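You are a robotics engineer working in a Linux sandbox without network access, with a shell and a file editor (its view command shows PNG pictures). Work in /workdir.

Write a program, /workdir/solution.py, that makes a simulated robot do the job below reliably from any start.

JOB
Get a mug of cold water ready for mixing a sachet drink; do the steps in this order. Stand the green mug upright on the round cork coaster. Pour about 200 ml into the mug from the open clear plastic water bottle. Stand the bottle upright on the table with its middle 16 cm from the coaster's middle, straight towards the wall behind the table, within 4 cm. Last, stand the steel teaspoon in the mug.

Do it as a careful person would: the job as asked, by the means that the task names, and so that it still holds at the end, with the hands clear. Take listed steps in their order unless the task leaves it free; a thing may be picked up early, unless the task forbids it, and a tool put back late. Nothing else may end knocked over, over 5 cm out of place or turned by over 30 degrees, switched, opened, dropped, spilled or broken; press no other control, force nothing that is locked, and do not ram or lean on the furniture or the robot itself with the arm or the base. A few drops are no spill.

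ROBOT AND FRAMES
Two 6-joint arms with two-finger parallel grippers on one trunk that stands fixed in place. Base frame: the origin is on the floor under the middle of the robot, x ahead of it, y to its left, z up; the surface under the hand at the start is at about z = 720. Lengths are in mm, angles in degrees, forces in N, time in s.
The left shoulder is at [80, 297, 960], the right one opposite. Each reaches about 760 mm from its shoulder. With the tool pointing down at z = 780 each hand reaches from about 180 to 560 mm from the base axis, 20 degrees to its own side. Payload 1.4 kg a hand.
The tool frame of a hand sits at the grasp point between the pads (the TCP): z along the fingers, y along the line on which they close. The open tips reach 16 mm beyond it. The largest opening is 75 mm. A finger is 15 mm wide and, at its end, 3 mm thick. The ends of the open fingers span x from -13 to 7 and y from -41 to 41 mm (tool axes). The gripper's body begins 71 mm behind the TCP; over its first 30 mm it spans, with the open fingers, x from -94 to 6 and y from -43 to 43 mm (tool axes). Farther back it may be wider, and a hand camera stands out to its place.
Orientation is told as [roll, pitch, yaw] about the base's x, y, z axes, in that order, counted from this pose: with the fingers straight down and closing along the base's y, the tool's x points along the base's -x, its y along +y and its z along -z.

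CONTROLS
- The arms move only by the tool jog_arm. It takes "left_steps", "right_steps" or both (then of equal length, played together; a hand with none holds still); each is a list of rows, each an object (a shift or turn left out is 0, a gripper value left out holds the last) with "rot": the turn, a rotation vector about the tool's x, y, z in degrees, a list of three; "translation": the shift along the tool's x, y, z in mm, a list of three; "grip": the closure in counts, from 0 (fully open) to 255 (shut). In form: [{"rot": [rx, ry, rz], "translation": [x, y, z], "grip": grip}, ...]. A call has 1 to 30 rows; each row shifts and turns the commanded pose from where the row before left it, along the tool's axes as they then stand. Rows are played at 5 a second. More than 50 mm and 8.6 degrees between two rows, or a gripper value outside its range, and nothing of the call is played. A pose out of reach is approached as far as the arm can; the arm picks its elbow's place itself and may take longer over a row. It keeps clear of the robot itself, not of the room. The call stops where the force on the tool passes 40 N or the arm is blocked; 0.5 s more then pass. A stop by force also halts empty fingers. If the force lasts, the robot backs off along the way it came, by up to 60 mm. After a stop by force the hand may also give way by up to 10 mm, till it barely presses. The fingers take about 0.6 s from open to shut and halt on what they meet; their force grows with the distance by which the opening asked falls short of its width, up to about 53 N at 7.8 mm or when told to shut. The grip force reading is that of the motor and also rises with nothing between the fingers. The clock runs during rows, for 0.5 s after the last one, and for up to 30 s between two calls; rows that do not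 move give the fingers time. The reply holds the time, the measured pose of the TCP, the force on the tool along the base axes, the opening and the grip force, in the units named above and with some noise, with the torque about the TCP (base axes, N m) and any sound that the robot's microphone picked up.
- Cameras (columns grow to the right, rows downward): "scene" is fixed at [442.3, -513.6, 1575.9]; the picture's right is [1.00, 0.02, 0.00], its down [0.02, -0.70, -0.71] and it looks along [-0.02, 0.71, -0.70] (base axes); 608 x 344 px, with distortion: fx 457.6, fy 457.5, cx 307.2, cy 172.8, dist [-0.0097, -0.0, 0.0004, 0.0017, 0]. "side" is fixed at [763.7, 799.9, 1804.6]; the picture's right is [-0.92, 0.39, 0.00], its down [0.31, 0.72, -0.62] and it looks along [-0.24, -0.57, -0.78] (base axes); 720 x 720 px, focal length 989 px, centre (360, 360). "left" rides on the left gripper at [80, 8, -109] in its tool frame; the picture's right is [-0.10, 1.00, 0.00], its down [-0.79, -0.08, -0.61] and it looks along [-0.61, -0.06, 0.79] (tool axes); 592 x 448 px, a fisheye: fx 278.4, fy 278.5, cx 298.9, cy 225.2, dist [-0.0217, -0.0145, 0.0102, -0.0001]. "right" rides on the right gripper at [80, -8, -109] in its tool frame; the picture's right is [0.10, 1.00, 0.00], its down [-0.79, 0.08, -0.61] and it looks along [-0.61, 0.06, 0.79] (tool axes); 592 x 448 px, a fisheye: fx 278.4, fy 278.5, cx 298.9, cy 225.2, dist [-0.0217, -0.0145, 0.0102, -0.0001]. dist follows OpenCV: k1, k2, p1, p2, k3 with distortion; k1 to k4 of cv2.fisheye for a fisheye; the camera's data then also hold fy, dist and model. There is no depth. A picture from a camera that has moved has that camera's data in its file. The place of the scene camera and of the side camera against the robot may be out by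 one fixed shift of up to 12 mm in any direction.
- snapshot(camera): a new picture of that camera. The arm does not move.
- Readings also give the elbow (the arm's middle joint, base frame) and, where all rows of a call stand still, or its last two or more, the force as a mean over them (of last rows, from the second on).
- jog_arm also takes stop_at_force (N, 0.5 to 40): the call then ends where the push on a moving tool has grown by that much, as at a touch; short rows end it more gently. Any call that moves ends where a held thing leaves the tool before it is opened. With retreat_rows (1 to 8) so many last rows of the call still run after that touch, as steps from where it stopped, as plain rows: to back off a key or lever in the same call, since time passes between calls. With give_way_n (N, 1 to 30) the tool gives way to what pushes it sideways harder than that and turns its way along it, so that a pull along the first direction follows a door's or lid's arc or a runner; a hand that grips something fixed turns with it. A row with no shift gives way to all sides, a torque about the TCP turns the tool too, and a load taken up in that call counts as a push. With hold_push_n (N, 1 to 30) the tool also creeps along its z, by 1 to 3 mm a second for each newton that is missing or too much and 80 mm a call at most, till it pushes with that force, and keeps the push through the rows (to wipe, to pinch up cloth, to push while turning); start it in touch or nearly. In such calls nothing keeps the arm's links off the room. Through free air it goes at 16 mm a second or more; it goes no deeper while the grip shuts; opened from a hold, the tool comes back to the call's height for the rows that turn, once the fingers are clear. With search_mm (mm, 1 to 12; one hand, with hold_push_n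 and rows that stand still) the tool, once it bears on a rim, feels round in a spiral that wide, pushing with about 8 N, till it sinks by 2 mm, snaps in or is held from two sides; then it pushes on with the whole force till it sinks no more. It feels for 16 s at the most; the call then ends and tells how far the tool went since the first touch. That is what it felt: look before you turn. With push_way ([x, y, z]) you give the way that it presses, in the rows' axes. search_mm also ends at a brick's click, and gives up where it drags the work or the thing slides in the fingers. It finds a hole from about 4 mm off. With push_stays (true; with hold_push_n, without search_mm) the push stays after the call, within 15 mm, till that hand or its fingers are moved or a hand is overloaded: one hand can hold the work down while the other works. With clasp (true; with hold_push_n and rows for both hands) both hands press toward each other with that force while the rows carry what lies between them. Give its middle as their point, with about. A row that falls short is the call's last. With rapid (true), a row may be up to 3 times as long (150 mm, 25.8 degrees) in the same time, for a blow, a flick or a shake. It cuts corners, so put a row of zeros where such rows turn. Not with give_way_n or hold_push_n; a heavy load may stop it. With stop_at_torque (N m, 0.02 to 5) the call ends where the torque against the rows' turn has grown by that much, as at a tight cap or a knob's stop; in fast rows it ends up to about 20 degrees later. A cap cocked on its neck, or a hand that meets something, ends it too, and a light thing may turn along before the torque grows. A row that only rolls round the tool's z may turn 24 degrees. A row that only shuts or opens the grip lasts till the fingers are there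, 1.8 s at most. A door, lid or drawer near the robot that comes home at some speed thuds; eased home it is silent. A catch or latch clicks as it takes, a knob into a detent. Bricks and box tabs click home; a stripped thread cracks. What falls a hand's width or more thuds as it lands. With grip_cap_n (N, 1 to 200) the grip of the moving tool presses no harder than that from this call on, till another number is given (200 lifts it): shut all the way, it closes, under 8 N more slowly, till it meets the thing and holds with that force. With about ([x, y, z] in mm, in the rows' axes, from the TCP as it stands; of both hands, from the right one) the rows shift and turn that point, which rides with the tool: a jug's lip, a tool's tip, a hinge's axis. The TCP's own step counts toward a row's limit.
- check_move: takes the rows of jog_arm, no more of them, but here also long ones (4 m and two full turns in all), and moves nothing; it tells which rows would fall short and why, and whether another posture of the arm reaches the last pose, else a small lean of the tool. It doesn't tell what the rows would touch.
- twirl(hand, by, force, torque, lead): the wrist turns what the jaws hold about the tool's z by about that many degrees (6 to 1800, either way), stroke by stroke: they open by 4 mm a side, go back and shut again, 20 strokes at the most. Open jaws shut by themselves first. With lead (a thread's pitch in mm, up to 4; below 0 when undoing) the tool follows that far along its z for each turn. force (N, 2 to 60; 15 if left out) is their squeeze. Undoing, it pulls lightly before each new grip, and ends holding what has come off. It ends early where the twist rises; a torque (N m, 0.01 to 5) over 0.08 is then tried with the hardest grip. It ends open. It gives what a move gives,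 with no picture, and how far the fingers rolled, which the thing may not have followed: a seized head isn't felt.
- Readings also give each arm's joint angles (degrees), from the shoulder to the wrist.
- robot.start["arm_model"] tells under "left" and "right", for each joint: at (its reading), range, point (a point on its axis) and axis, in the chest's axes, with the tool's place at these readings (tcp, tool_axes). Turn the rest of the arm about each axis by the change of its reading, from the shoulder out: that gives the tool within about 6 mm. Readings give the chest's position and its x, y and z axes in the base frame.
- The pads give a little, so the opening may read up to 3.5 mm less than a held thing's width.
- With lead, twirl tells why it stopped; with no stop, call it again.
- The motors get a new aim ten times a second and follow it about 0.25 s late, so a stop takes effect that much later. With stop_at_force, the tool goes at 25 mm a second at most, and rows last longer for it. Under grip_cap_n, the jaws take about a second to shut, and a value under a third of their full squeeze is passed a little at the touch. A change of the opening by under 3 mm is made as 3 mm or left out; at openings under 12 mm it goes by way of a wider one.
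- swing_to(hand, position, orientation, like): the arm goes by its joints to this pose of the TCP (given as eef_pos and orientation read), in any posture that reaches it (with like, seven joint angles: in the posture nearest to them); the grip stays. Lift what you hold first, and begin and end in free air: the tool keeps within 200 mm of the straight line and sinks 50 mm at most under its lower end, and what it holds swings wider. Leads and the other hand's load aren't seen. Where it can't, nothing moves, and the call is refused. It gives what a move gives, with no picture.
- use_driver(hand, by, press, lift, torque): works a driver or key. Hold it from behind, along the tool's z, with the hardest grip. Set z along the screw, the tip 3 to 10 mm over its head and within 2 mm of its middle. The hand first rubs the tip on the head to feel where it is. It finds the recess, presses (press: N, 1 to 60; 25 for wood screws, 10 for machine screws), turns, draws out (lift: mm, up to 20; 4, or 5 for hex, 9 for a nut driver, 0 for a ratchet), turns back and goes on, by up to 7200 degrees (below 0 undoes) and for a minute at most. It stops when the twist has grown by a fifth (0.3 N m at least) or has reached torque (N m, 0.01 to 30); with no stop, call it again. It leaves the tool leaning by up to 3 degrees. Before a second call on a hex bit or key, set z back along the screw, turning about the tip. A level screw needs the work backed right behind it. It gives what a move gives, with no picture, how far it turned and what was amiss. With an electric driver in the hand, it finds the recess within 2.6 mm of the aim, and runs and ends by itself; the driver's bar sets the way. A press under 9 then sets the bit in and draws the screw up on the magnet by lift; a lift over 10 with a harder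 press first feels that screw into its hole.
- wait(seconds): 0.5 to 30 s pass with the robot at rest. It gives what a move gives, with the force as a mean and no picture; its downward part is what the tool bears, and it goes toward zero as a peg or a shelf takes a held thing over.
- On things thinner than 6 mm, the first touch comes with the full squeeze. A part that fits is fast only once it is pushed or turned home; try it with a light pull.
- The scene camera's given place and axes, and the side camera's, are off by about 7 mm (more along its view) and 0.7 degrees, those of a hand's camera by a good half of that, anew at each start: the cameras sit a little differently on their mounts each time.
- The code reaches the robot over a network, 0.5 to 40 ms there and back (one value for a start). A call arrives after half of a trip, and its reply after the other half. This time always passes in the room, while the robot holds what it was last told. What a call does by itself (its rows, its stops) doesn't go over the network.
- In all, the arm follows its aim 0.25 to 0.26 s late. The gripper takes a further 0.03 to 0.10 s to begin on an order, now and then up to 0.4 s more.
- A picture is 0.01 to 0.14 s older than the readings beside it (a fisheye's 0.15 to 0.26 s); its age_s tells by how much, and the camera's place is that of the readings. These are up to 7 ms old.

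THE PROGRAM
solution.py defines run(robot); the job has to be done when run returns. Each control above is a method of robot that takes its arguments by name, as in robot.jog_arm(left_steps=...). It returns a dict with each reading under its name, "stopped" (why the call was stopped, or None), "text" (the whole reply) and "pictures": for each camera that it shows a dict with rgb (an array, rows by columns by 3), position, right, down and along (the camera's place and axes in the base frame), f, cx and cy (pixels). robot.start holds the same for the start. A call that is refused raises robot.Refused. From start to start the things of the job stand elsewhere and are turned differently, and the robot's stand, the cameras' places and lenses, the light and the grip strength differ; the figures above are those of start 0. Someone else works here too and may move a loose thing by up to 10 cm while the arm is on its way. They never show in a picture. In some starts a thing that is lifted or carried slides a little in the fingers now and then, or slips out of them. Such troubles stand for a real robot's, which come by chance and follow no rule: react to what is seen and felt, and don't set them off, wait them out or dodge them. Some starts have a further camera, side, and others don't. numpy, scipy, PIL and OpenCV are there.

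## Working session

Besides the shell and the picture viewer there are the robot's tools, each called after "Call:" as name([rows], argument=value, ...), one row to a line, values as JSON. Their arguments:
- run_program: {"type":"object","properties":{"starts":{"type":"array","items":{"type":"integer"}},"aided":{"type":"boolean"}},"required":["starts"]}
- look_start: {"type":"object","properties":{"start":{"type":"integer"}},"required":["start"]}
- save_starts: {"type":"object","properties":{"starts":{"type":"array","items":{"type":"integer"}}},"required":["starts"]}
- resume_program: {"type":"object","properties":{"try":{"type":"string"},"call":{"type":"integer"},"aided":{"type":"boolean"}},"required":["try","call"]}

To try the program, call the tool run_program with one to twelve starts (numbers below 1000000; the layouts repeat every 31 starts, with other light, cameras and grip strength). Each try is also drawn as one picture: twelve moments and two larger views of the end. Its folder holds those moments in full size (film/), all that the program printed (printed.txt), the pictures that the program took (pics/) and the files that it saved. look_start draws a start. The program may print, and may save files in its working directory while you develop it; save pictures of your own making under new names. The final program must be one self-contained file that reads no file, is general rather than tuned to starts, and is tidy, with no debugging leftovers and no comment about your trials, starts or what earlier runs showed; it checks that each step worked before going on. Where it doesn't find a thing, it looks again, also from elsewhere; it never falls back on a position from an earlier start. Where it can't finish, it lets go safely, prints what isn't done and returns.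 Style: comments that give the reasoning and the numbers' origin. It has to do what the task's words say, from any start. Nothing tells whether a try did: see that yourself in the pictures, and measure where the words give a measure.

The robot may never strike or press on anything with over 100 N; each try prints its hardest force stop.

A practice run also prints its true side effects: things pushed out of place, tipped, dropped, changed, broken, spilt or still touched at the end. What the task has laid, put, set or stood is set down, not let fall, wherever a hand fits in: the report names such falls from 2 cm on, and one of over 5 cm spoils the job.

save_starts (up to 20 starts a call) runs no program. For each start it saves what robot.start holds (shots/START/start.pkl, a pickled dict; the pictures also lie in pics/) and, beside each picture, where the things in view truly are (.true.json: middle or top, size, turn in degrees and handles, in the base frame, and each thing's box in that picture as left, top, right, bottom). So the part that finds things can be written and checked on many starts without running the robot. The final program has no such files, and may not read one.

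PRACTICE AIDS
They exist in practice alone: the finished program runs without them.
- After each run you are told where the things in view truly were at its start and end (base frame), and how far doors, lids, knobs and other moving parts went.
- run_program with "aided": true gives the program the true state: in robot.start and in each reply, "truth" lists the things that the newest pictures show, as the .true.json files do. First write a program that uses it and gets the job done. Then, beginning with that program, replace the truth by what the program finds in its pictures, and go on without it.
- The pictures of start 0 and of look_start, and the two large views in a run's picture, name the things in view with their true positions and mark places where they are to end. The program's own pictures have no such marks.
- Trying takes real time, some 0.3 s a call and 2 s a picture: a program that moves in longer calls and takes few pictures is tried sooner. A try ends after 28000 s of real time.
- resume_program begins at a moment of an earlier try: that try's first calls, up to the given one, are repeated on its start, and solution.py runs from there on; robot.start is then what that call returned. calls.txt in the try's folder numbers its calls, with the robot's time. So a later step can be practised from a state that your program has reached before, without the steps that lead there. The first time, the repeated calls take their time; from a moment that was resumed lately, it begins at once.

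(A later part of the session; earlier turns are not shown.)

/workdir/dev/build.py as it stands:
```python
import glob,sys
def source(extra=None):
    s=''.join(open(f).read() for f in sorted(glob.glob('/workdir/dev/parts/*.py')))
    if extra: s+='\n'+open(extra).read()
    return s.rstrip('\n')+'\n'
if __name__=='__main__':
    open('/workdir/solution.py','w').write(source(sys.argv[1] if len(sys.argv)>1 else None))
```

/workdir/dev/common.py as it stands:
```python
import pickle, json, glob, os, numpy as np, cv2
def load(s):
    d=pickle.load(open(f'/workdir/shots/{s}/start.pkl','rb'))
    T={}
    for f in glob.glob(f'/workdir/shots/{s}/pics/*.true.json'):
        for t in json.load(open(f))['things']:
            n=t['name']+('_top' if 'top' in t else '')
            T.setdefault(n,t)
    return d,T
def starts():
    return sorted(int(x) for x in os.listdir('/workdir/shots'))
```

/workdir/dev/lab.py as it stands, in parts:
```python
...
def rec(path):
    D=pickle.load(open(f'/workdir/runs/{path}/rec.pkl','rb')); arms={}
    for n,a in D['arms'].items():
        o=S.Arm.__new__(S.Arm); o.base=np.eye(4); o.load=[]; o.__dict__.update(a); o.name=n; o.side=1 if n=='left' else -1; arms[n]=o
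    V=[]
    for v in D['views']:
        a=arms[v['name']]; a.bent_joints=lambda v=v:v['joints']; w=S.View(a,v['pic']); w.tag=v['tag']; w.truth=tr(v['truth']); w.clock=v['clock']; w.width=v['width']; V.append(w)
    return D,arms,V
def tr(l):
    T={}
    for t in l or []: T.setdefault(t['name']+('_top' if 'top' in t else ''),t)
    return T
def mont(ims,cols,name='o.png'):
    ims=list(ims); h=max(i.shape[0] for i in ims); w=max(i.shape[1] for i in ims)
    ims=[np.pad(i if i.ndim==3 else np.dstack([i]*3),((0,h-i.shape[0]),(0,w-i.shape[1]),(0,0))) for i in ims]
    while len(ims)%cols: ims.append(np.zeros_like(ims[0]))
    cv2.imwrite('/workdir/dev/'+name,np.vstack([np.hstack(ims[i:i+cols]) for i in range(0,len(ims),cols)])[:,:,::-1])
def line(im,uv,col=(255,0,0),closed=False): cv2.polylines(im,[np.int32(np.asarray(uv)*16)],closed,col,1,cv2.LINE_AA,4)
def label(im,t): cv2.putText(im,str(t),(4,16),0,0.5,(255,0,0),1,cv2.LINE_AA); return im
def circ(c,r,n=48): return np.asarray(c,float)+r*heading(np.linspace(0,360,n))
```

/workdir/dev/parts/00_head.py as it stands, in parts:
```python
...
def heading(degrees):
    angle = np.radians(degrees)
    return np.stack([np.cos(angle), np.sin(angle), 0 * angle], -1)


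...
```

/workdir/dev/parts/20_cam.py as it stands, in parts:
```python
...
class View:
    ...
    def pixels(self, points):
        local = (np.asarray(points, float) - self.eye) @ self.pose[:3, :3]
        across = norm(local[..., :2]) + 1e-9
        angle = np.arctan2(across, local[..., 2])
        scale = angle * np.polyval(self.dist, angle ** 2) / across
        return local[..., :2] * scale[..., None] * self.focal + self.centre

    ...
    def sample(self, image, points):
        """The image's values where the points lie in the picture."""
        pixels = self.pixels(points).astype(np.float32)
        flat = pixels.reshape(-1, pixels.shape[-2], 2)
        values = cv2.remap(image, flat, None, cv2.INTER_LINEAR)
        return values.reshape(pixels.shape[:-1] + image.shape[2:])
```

Call:
run_program(starts=[1,4,10,17], aided=true)

```text
start 1: the program ran to its end; ended at 170 s after 134 calls; force stops 0; side effects: none; picture: runs/008_start1/film.png
truly, at the start (base frame, mm): mug middle [544.0, 112.0, 767.0], turned -131.0 degrees; coaster top [386.0, 32.0, 726.0], turned -90.0 degrees; water bottle middle [377.0, -98.0, 826.0], turned -169.0 degrees; pale worktable top top [628.0, -290.0, 720.0], turned -90.0 degrees; teaspoon middle [434.0, 298.0, 727.0], turned -13.0 degrees; lid middle [550.0, -200.0, 726.0], turned -90.0 degrees; coaster middle [386.0, 32.0, 723.0], turned -90.0 degrees; kettle base middle [730.0, -430.0, 732.0], turned -90.0 degrees; drink sachet middle [604.0, -599.0, 725.0], turned 82.0 degrees; tear strip middle [645.0, -605.0, 725.0], turned 82.0 degrees; kettle lid middle [830.0, -248.0, 926.0], turned to -0.0 degrees (shut 0.0, open 78.0); kettle switch middle [830.0, -354.0, 937.0], turned to 0.0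 degrees (shut 0.0, open 14.0); electric kettle middle [830.0, -283.0, 829.0], turned -90.0 degrees
truly, at the end (base frame, mm): mug middle [544.0, 112.0, 767.0], turned -131.0 degrees; coaster top [386.0, 32.0, 726.0], turned -90.0 degrees; water bottle middle [377.0, -98.0, 826.0], turned -169.0 degrees; pale worktable top top [628.0, -290.0, 720.0], turned -90.0 degrees; teaspoon middle [434.0, 298.0, 727.0], turned -13.0 degrees; coaster middle [386.0, 32.0, 723.0], turned -90.0 degrees; drink sachet middle [747.0, 304.0, 725.0], turned -87.0 degrees; cup middle [751.0, 189.0, 755.0], turned 115.0 degrees; saucer middle [757.0, 177.0, 729.0], turned -90.0 degrees; tear strip middle [788.0, 306.0, 725.0], turned -87.0 degrees
truly, parts that move: kettle lid turns from 0 (shut) to 78 (open) degrees: -0 at the start, -0 to -0 on the way, -0 at the end; kettle switch turns from 0 (shut) to 14 (open) degrees: 0 at the start, 0 to 0 on the way, 0 at the end
calibrated on 3016 matches, 0.34 px left over
[ 0.21 -0.04  0.24  1.45  1.63 -4.31] [ 2.84 -7.24  3.54] [-0.1   0.08 -0.  ] [  84.26   10.86 -112.25]
[0.19 0.1  0.52 2.86 0.12 1.17] [18.06 -8.03 -1.01] [-0.56 -0.28  0.  ] [  81.91   -8.06 -119.31]
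[ 16.02 -19.93 124.36  38.65  61.57 -31.6 ]
[ 14.03 -19.68 143.08  15.63  57.73 -30.88]
[  9.81  -7.66 162.13 -24.05  49.78 -28.19]
[  7.7    3.79 167.48 -45.69  45.84 -25.9 ]
[ 16.02 -19.93 124.36  38.65  61.57 -31.6 ]
[ 18.73   8.71 100.19  26.05  89.7   -0.47]
[ 18.74  22.97 110.41   1.57  89.7   -0.47]
[18.77 15.48 91.92 27.55 89.73 -0.44]
[-0.52 12.51 86.55 60.86 89.92 -0.52]
[ -0.55  15.02 106.42  38.48  89.91  -0.55]
[ -0.56  19.32 113.04  27.56  89.9   -0.56]

start 4: the program ran to its end; ended at 145 s after 116 calls; force stops 0; side effects: none; picture: runs/008_start4/film.png
truly, at the start (base frame, mm): mug middle [654.0, -228.0, 767.0], turned -11.0 degrees; coaster top [499.0, -59.0, 726.0], turned -90.0 degrees; water bottle middle [495.0, -281.0, 826.0], turned 43.0 degrees; pale worktable top top [627.0, -290.0, 720.0], turned -90.0 degrees; teaspoon middle [352.0, 78.0, 727.0], turned 48.0 degrees; lid middle [550.0, -200.0, 726.0], turned -90.0 degrees; coaster middle [499.0, -59.0, 723.0], turned -90.0 degrees
truly, at the end (base frame, mm): mug middle [654.0, -228.0, 767.0], turned -11.0 degrees; coaster top [499.0, -59.0, 726.0], turned -90.0 degrees; water bottle middle [495.0, -281.0, 826.0], turned 43.0 degrees; pale worktable top top [627.0, -290.0, 720.0], turned -90.0 degrees; teaspoon middle [352.0, 78.0, 727.0], turned 48.0 degrees; coaster middle [499.0, -59.0, 723.0], turned -90.0 degrees; lid middle [550.0, -200.0, 726.0], turned -90.0 degrees; cup middle [751.0, 189.0, 755.0], turned 115.0 degrees; saucer middle [757.0, 177.0, 729.0], turned -90.0 degrees
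truly, parts that move: kettle switch turns from 0 (shut) to 14 (open) degrees: 0 at the start, 0 to 0 on the way, 0 at the end; kettle lid turns from 0 (shut) to 78 (open) degrees: -0 at the start, -0 to -0 on the way, -0 at the end
calibrated on 3148 matches, 0.30 px left over
[-0.15 -0.29 -0.2   3.44  0.95  1.85] [11.54 -6.71 -1.85] [-0.18 -0.11  0.  ] [  80.7     7.9  -109.19]
[-0.18 -0.08  0.    0.41 -1.8  -2.86] [ 4.44 -6.03  1.72] [-0.17 -0.1   0.  ] [  79.77   -5.77 -109.4 ]
[-10.37  -5.01 113.21  33.6   64.15 -28.71]
[-11.9   -3.63 131.19   9.89  60.8  -27.72]
[-14.97   7.1  148.53 -27.52  54.12 -24.46]
[-16.47  15.1  153.23 -45.34  50.93 -22.03]
[-10.37  -5.01 113.21  33.6   64.15 -28.71]
[42.72   nan   nan   nan 90.3   0.22]
skip
[42.69   nan   nan   nan 90.28  0.2 ]
skip
[42.7    nan   nan   nan 90.29  0.21]
skip
[ 39.33  11.96  85.92  66.59 102.59  37.58]
[ 39.31  13.93 106.45  44.09 102.58  37.56]
[ 39.3   18.01 113.38  33.08 102.58  37.55]

start 10: the program ran to its end; ended at 166 s after 130 calls; force stops 0; side effects: none; picture: runs/008_start10/film.png
truly, at the start (base frame, mm): mug middle [572.0, -55.0, 767.0], turned 178.0 degrees; coaster top [410.0, -3.0, 726.0], turned -90.0 degrees; water bottle middle [394.0, -115.0, 826.0], turned 150.0 degrees; pale worktable top top [627.0, -290.0, 720.0], turned -90.0 degrees; teaspoon middle [367.0, 163.0, 727.0], turned -163.0 degrees; coaster middle [410.0, -3.0, 723.0], turned -90.0 degrees; lid middle [550.0, -200.0, 726.0], turned -90.0 degrees
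truly, at the end (base frame, mm): mug middle [572.0, -55.0, 767.0], turned 178.0 degrees; coaster top [410.0, -3.0, 726.0], turned -90.0 degrees; water bottle middle [394.0, -115.0, 826.0], turned 150.0 degrees; pale worktable top top [627.0, -290.0, 720.0], turned -90.0 degrees; teaspoon middle [367.0, 163.0, 727.0], turned -163.0 degrees; coaster middle [410.0, -3.0, 723.0], turned -90.0 degrees; cup middle [751.0, 189.0, 755.0], turned 115.0 degrees; saucer middle [757.0, 177.0, 729.0], turned -90.0 degrees; drink sachet middle [747.0, 304.0, 725.0], turned -87.0 degrees; lid middle [550.0, -200.0, 726.0], turned -90.0 degrees
truly, parts that move: kettle switch turns from 0 (shut) to 14 (open) degrees: 0 at the start, 0 to 0 on the way, 0 at the end; kettle lid turns from 0 (shut) to 78 (open) degrees: -0 at the start, -0 to -0 on the way, -0 at the end
calibrated on 2134 matches, 0.35 px left over
[-0.51 -0.48 -0.34 -3.42  0.08 -0.52] [-22.61   0.23   2.15] [-0.08  0.29 -0.  ] [  81.04   12.08 -112.77]
[-0.59  0.18 -0.33  3.69 -3.1  -0.86] [21.12 -4.77 -3.09] [-0.35 -0.35  0.  ] [  83.51   -8.98 -112.69]
[ 13.03 -18.95 123.16  38.86  62.05 -31.25]
[ 11.03 -18.86 141.96  15.91  58.23 -30.57]
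[  6.84  -7.53 161.11 -23.19  50.34 -27.93]
[  4.75   3.29 166.55 -44.28  46.44 -25.68]
[ 13.03 -18.95 123.16  38.86  62.05 -31.25]
[32.91 42.14 51.26 41.41 89.52 -0.8 ]
[32.92 51.93 61.3  21.58 89.52 -0.8 ]
[32.97 60.82 16.44 57.55 89.56 -0.76]
[24.26  9.4  89.6  62.41 98.26 22.89]
[ 24.2   11.94 109.56  39.89  98.24  22.84]
[ 24.18  16.34 116.33  28.72  98.23  22.81]

start 17: the program ran to its end; ended at 149 s after 114 calls; force stops 0; side effects: none; picture: runs/008_start17/film.png
truly, at the start (base frame, mm): mug middle [660.0, -221.0, 767.0], turned -91.0 degrees; coaster top [445.0, -86.0, 726.0], turned -90.0 degrees; water bottle middle [434.0, -341.0, 826.0], turned -49.0 degrees; pale worktable top top [627.0, -340.0, 720.0], turned -90.0 degrees; teaspoon middle [510.0, 171.0, 727.0], turned 31.0 degrees; coaster middle [445.0, -86.0, 723.0], turned -90.0 degrees; lid middle [550.0, -250.0, 726.0], turned -90.0 degrees
truly, at the end (base frame, mm): mug middle [660.0, -221.0, 767.0], turned -91.0 degrees; coaster top [445.0, -86.0, 726.0], turned -90.0 degrees; water bottle middle [434.0, -341.0, 826.0], turned -49.0 degrees; pale worktable top top [627.0, -340.0, 720.0], turned -90.0 degrees; teaspoon middle [510.0, 171.0, 727.0], turned 31.0 degrees; cup middle [751.0, 139.0, 755.0], turned 115.0 degrees; drink sachet middle [747.0, 254.0, 725.0], turned -87.0 degrees; saucer middle [757.0, 127.0, 729.0], turned -90.0 degrees; coaster middle [445.0, -86.0, 723.0], turned -90.0 degrees; tear strip middle [788.0, 256.0, 725.0], turned -87.0 degrees; lid middle [550.0, -250.0, 726.0], turned -90.0 degrees
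truly, parts that move: kettle switch turns from 0 (shut) to 14 (open) degrees: 0 at the start, 0 to 0 on the way, 0 at the end; kettle lid turns from 0 (shut) to 78 (open) degrees: -0 at the start, -0 to -0 on the way, -0 at the end
calibrated on 2805 matches, 0.28 px left over
[ 0.14 -0.12 -0.16  2.82  1.26 -2.06] [  7.05 -14.86   0.85] [-0.46  0.08 -0.  ] [  76.37    9.18 -112.54]
[ 0.13 -0.15  0.43 -2.04 -0.43  0.36] [-1.88 -7.78  3.7 ] [-0.25 -0.22  0.  ] [ 70.36  -5.47 -97.97]
[-21.64 -15.82 122.47  36.29  62.61 -30.92]
[-23.59 -14.82 140.8   12.89  58.84 -30.24]
[-27.59  -2.36 159.04 -26.55  51.13 -27.52]
[-29.56   8.29 164.01 -47.05  47.35 -25.25]
[-21.64 -15.82 122.47  36.29  62.61 -30.92]
[40.02   nan   nan   nan 90.37 -0.2 ]
skip
[39.94   nan   nan   nan 90.31 -0.26]
skip
[40.01   nan   nan   nan 90.37 -0.21]
skip
[16.18 36.38 51.28 73.1  95.91 15.1 ]
[16.08 34.38 77.44 48.93 95.88 15.  ]
[16.03 37.03 84.81 38.92 95.86 14.95]
```

```bash
cd /workdir/dev; cat > v1.py <<'EOF'
from lab import *
def over(v,T):
    im=v.rgb.copy()
    if 'mug' in T:
        m=np.array(T['mug']['centre'])-19*heading(T['mug']['yaw'])
        for z in (720,815): line(im,v.pixels(circ([m[0],m[1],z],39)))
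    if 'coaster' in T:
        c=T['coaster']['centre']; line(im,v.pixels(circ([c[0],c[1],726],50)),(0,0,255))
    if 'water bottle' in T:
        b=T['water bottle']['centre']
        for z,r in ((720,32),(933,14)): line(im,v.pixels(circ([b[0],b[1],z],r)),(255,0,255))
    if 'teaspoon' in T:
        s=np.array(T['teaspoon']['centre']); h=heading(T['teaspoon']['yaw']); line(im,v.pixels([s-70*h,s+70*h]),(255,0,0))
    return im
if __name__=='__main__':
    D,arms,V=rec(sys.argv[1]); T=tr(D['start']['truth'])
    idx=eval(sys.argv[2])
    mont([label(over(V[i],T),i) for i in idx],3)
EOF
python v1.py 008_start1 "[0,3,4,7,11,16,18,19,27]"
```

```text
(no output)
```

View /workdir/dev/o.png

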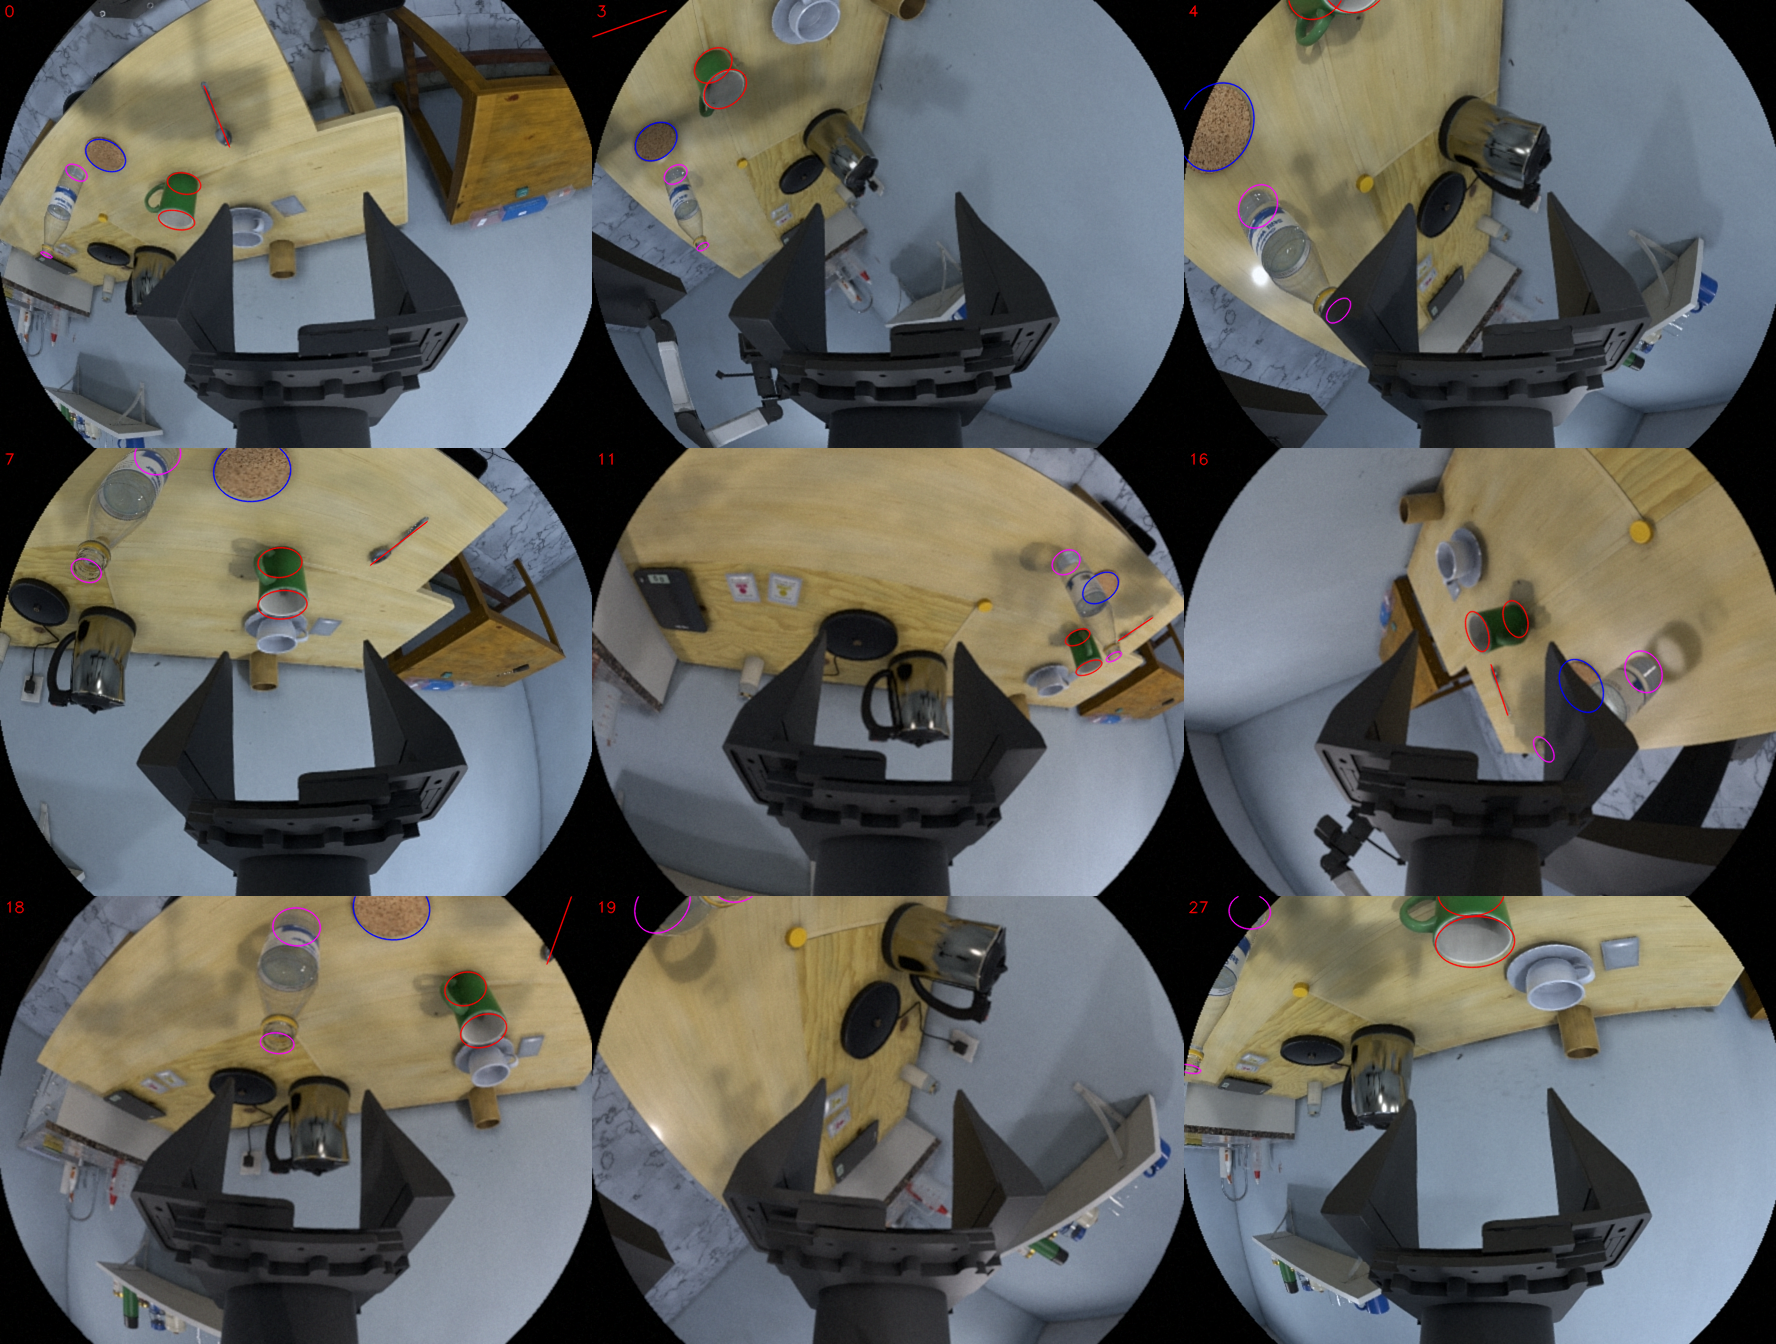

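```bash
cd /workdir/dev; python - <<'EOF'
from common import *
from lab import mont,label
ims=[]
for s in range(0,40,2):
    d,T=load(s); im=d['pictures']['left']['rgb']; ims.append(label(cv2.resize(im,None,fx=.6,fy=.6,interpolation=cv2.INTER_AREA),s))
mont(ims,5)
EOF
```

```text
(no output)
```

View /workdir/dev/o.png

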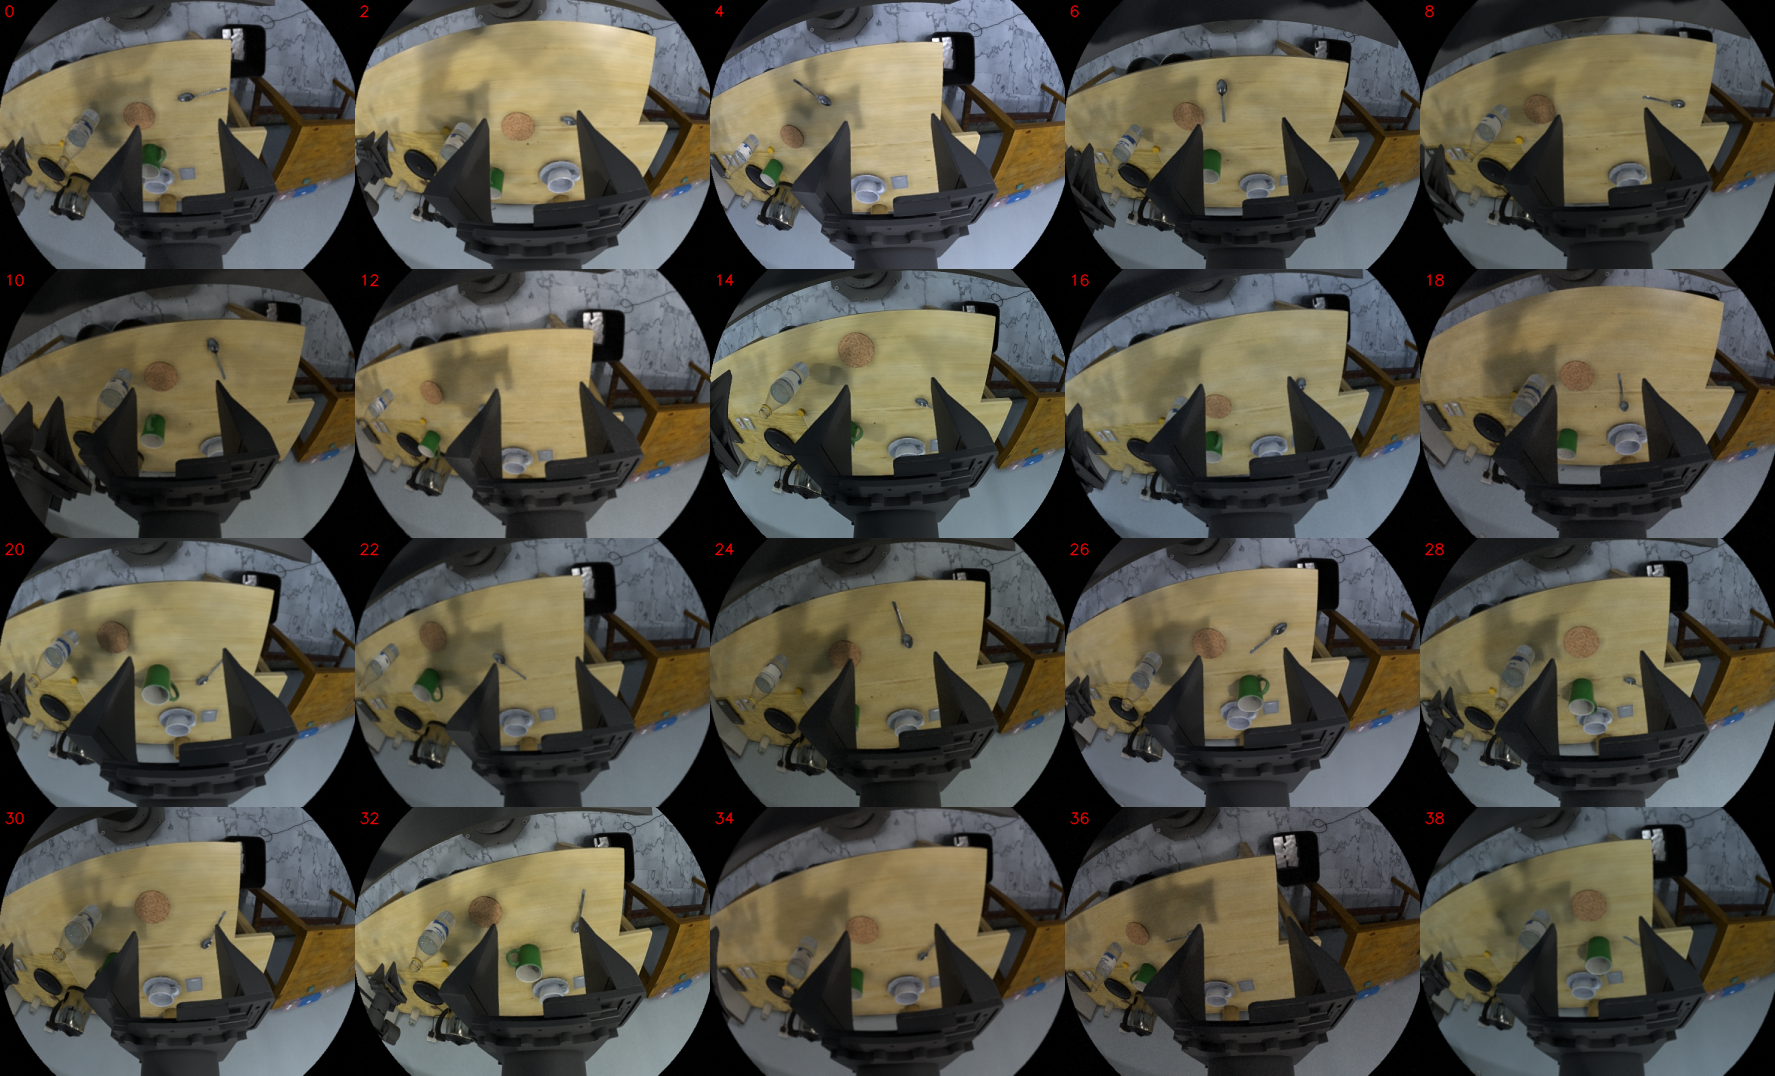

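```bash
cd /workdir/dev; cat > v2.py <<'EOF'
from lab import *
for r in ['008_start1','008_start17']:
  D,arms,V=rec(r)
  X,Y=np.meshgrid(np.arange(330,700,5.),np.arange(-400,350,5.),indexing='ij'); P=np.stack([X,Y,0*X+720],-1)
  for i,v in enumerate(V):
    ok=v.sample(v.arm.field.astype(np.uint8),P)>0
    c=v.sample(v.rgb,P)[ok].astype(float)+1
    if i%2==0 and len(c): print(r,i,v.arm.name,ok.sum(),np.median(c,0),np.median(np.log(c[:,[0,2]]/c[:,[1]]),0).round(3))
ims=[]
for r,i in [('008_start1',7),('008_start17',18),('008_start10',7)]:
  D,arms,V=rec(r); v=V[i]
  ok=v.sample(v.arm.field.astype(np.uint8),P)>0
  L=np.log(cv2.GaussianBlur(v.rgb.astype(np.float32),(0,0),0.7)+4); ch=L[...,[0,2]]-L[...,[1]]
  ch-=np.median(v.sample(np.ascontiguousarray(ch),P)[ok],0)
  ims+=[v.rgb,np.uint8((128+ch[...,0]*400).clip(0,255)),np.uint8((128+ch[...,1]*150).clip(0,255))]
mont(ims,3)
EOF
python v2.py
```

```text
008_start1 0 left 11012 [151. 143. 108.] [ 0.05 -0.29]
008_start1 2 left 11093 [146. 138. 105.] [ 0.05 -0.28]
008_start1 4 left 6355 [134. 126.  96.] [ 0.06 -0.3 ]
008_start1 6 left 8824 [163. 154. 113.] [ 0.06 -0.3 ]
008_start1 8 left 2913 [155. 147. 113.] [ 0.05 -0.27]
008_start1 10 left 5336 [155. 147. 110.] [ 0.05 -0.28]
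008_start1 12 right 11100 [149. 133.  98.] [ 0.11 -0.31]
008_start1 14 right 7625 [153. 138. 103.] [ 0.1 -0.3]
008_start1 16 right 8622 [146. 131.  97.] [ 0.1 -0.3]
008_start1 18 right 9471 [150. 133.  94.] [ 0.11 -0.33]
008_start1 20 right 10878 [144. 128.  93.] [ 0.11 -0.32]
008_start1 22 right 7910 [157. 140. 103.] [ 0.1 -0.3]
008_start1 24 right 8470 [144. 130. 100.] [ 0.09 -0.22]
008_start1 26 right 7928 [152. 136. 100.] [ 0.1 -0.3]
008_start1 28 left 6740 [133. 124.  88.] [ 0.05 -0.29]
008_start1 30 left 9155 [147. 138. 100.] [ 0.06 -0.29]
008_start1 32 left 8001 [141. 133.  95.] [ 0.05 -0.3 ]
008_start17 0 left 10945 [139. 132.  94.] [ 0.05 -0.34]
008_start17 2 left 11063 [138. 131.  94.] [ 0.04 -0.33]
008_start17 4 left 5975 [136. 129.  91.] [ 0.05 -0.34]
008_start17 6 left 8614 [147. 140.  98.] [ 0.05 -0.35]
008_start17 8 left 2924 [159. 152. 110.] [ 0.05 -0.32]
008_start17 10 left 5107 [141. 134.  95.] [ 0.05 -0.33]
008_start17 12 right 11096 [164. 153. 110.] [ 0.07 -0.33]
008_start17 14 right 7189 [176. 165. 119.] [ 0.07 -0.33]
008_start17 16 right 8106 [169. 158. 113.] [ 0.07 -0.33]
008_start17 18 right 9226 [158. 147. 103.] [ 0.07 -0.35]
008_start17 20 right 10325 [166. 155. 109.] [ 0.07 -0.34]
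008_start17 22 right 10209 [168. 158. 113.] [ 0.06 -0.32]
008_start17 24 right 10364 [181. 172. 133.] [ 0.05 -0.24]
008_start17 26 right 10188 [179. 167. 120.] [ 0.06 -0.32]
008_start17 28 left 7084 [132. 124.  85.] [ 0.05 -0.34]
```

View /workdir/dev/o.png

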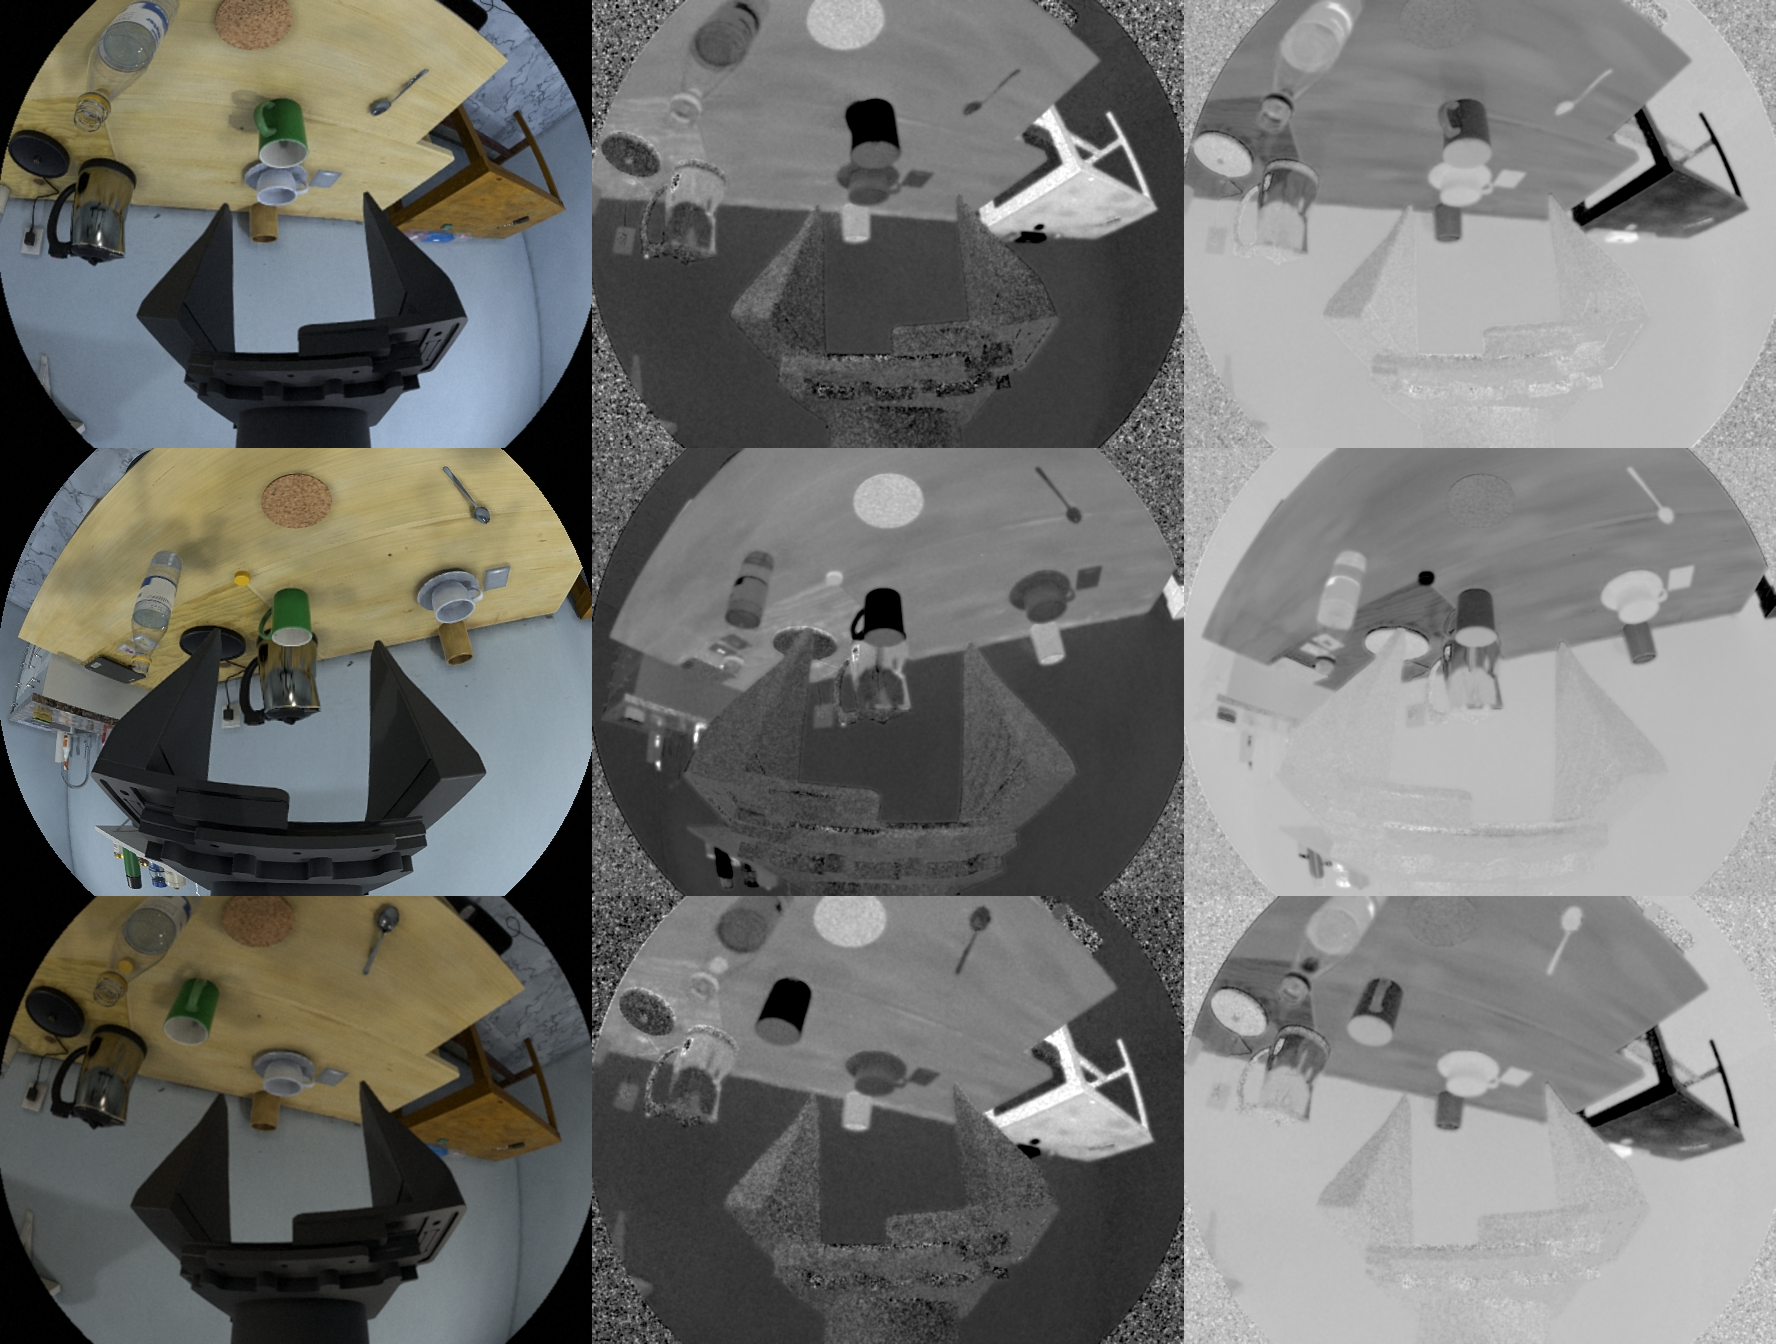

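```bash
cd /workdir/dev; cat > v3.py <<'EOF'
from lab import *
def crop(v,c,half=80,z=3):
    u,w=v.pixels(np.array([c]))[0]
    M=np.array([[z,0,half*z-z*u],[0,z,half*z-z*w]],float)
    return cv2.warpAffine(v.rgb,M,(2*half*z,2*half*z),flags=cv2.INTER_CUBIC)[::-1,::-1].copy()
if __name__=='__main__':
  ims=[]
  for r,ii in [('008_start1',[27,29]),('008_start10',[27,29])]:
    D,arms,V=rec(r); T=tr(D['start']['truth'])
    for i in ii: ims.append(label(crop(V[i],T['mug']['centre'],75),f'{r} {i}'))
  for r in ['008_start1','008_start10','008_start4','008_start17']:
    D,arms,V=rec(r); T=tr(D['start']['truth'])
    ims.append(label(crop(V[-1],T['teaspoon']['centre'],75),f'{r}'))
  for r in ['008_start1','008_start10','008_start4','008_start17']:
    D,arms,V=rec(r); T=tr(D['start']['truth'])
    ims.append(label(V[25].rgb[::-1,::-1][:,71:521].copy(),f'{r}'))
  mont(ims,4)
EOF
python v3.py
```

```text
(no output)
```

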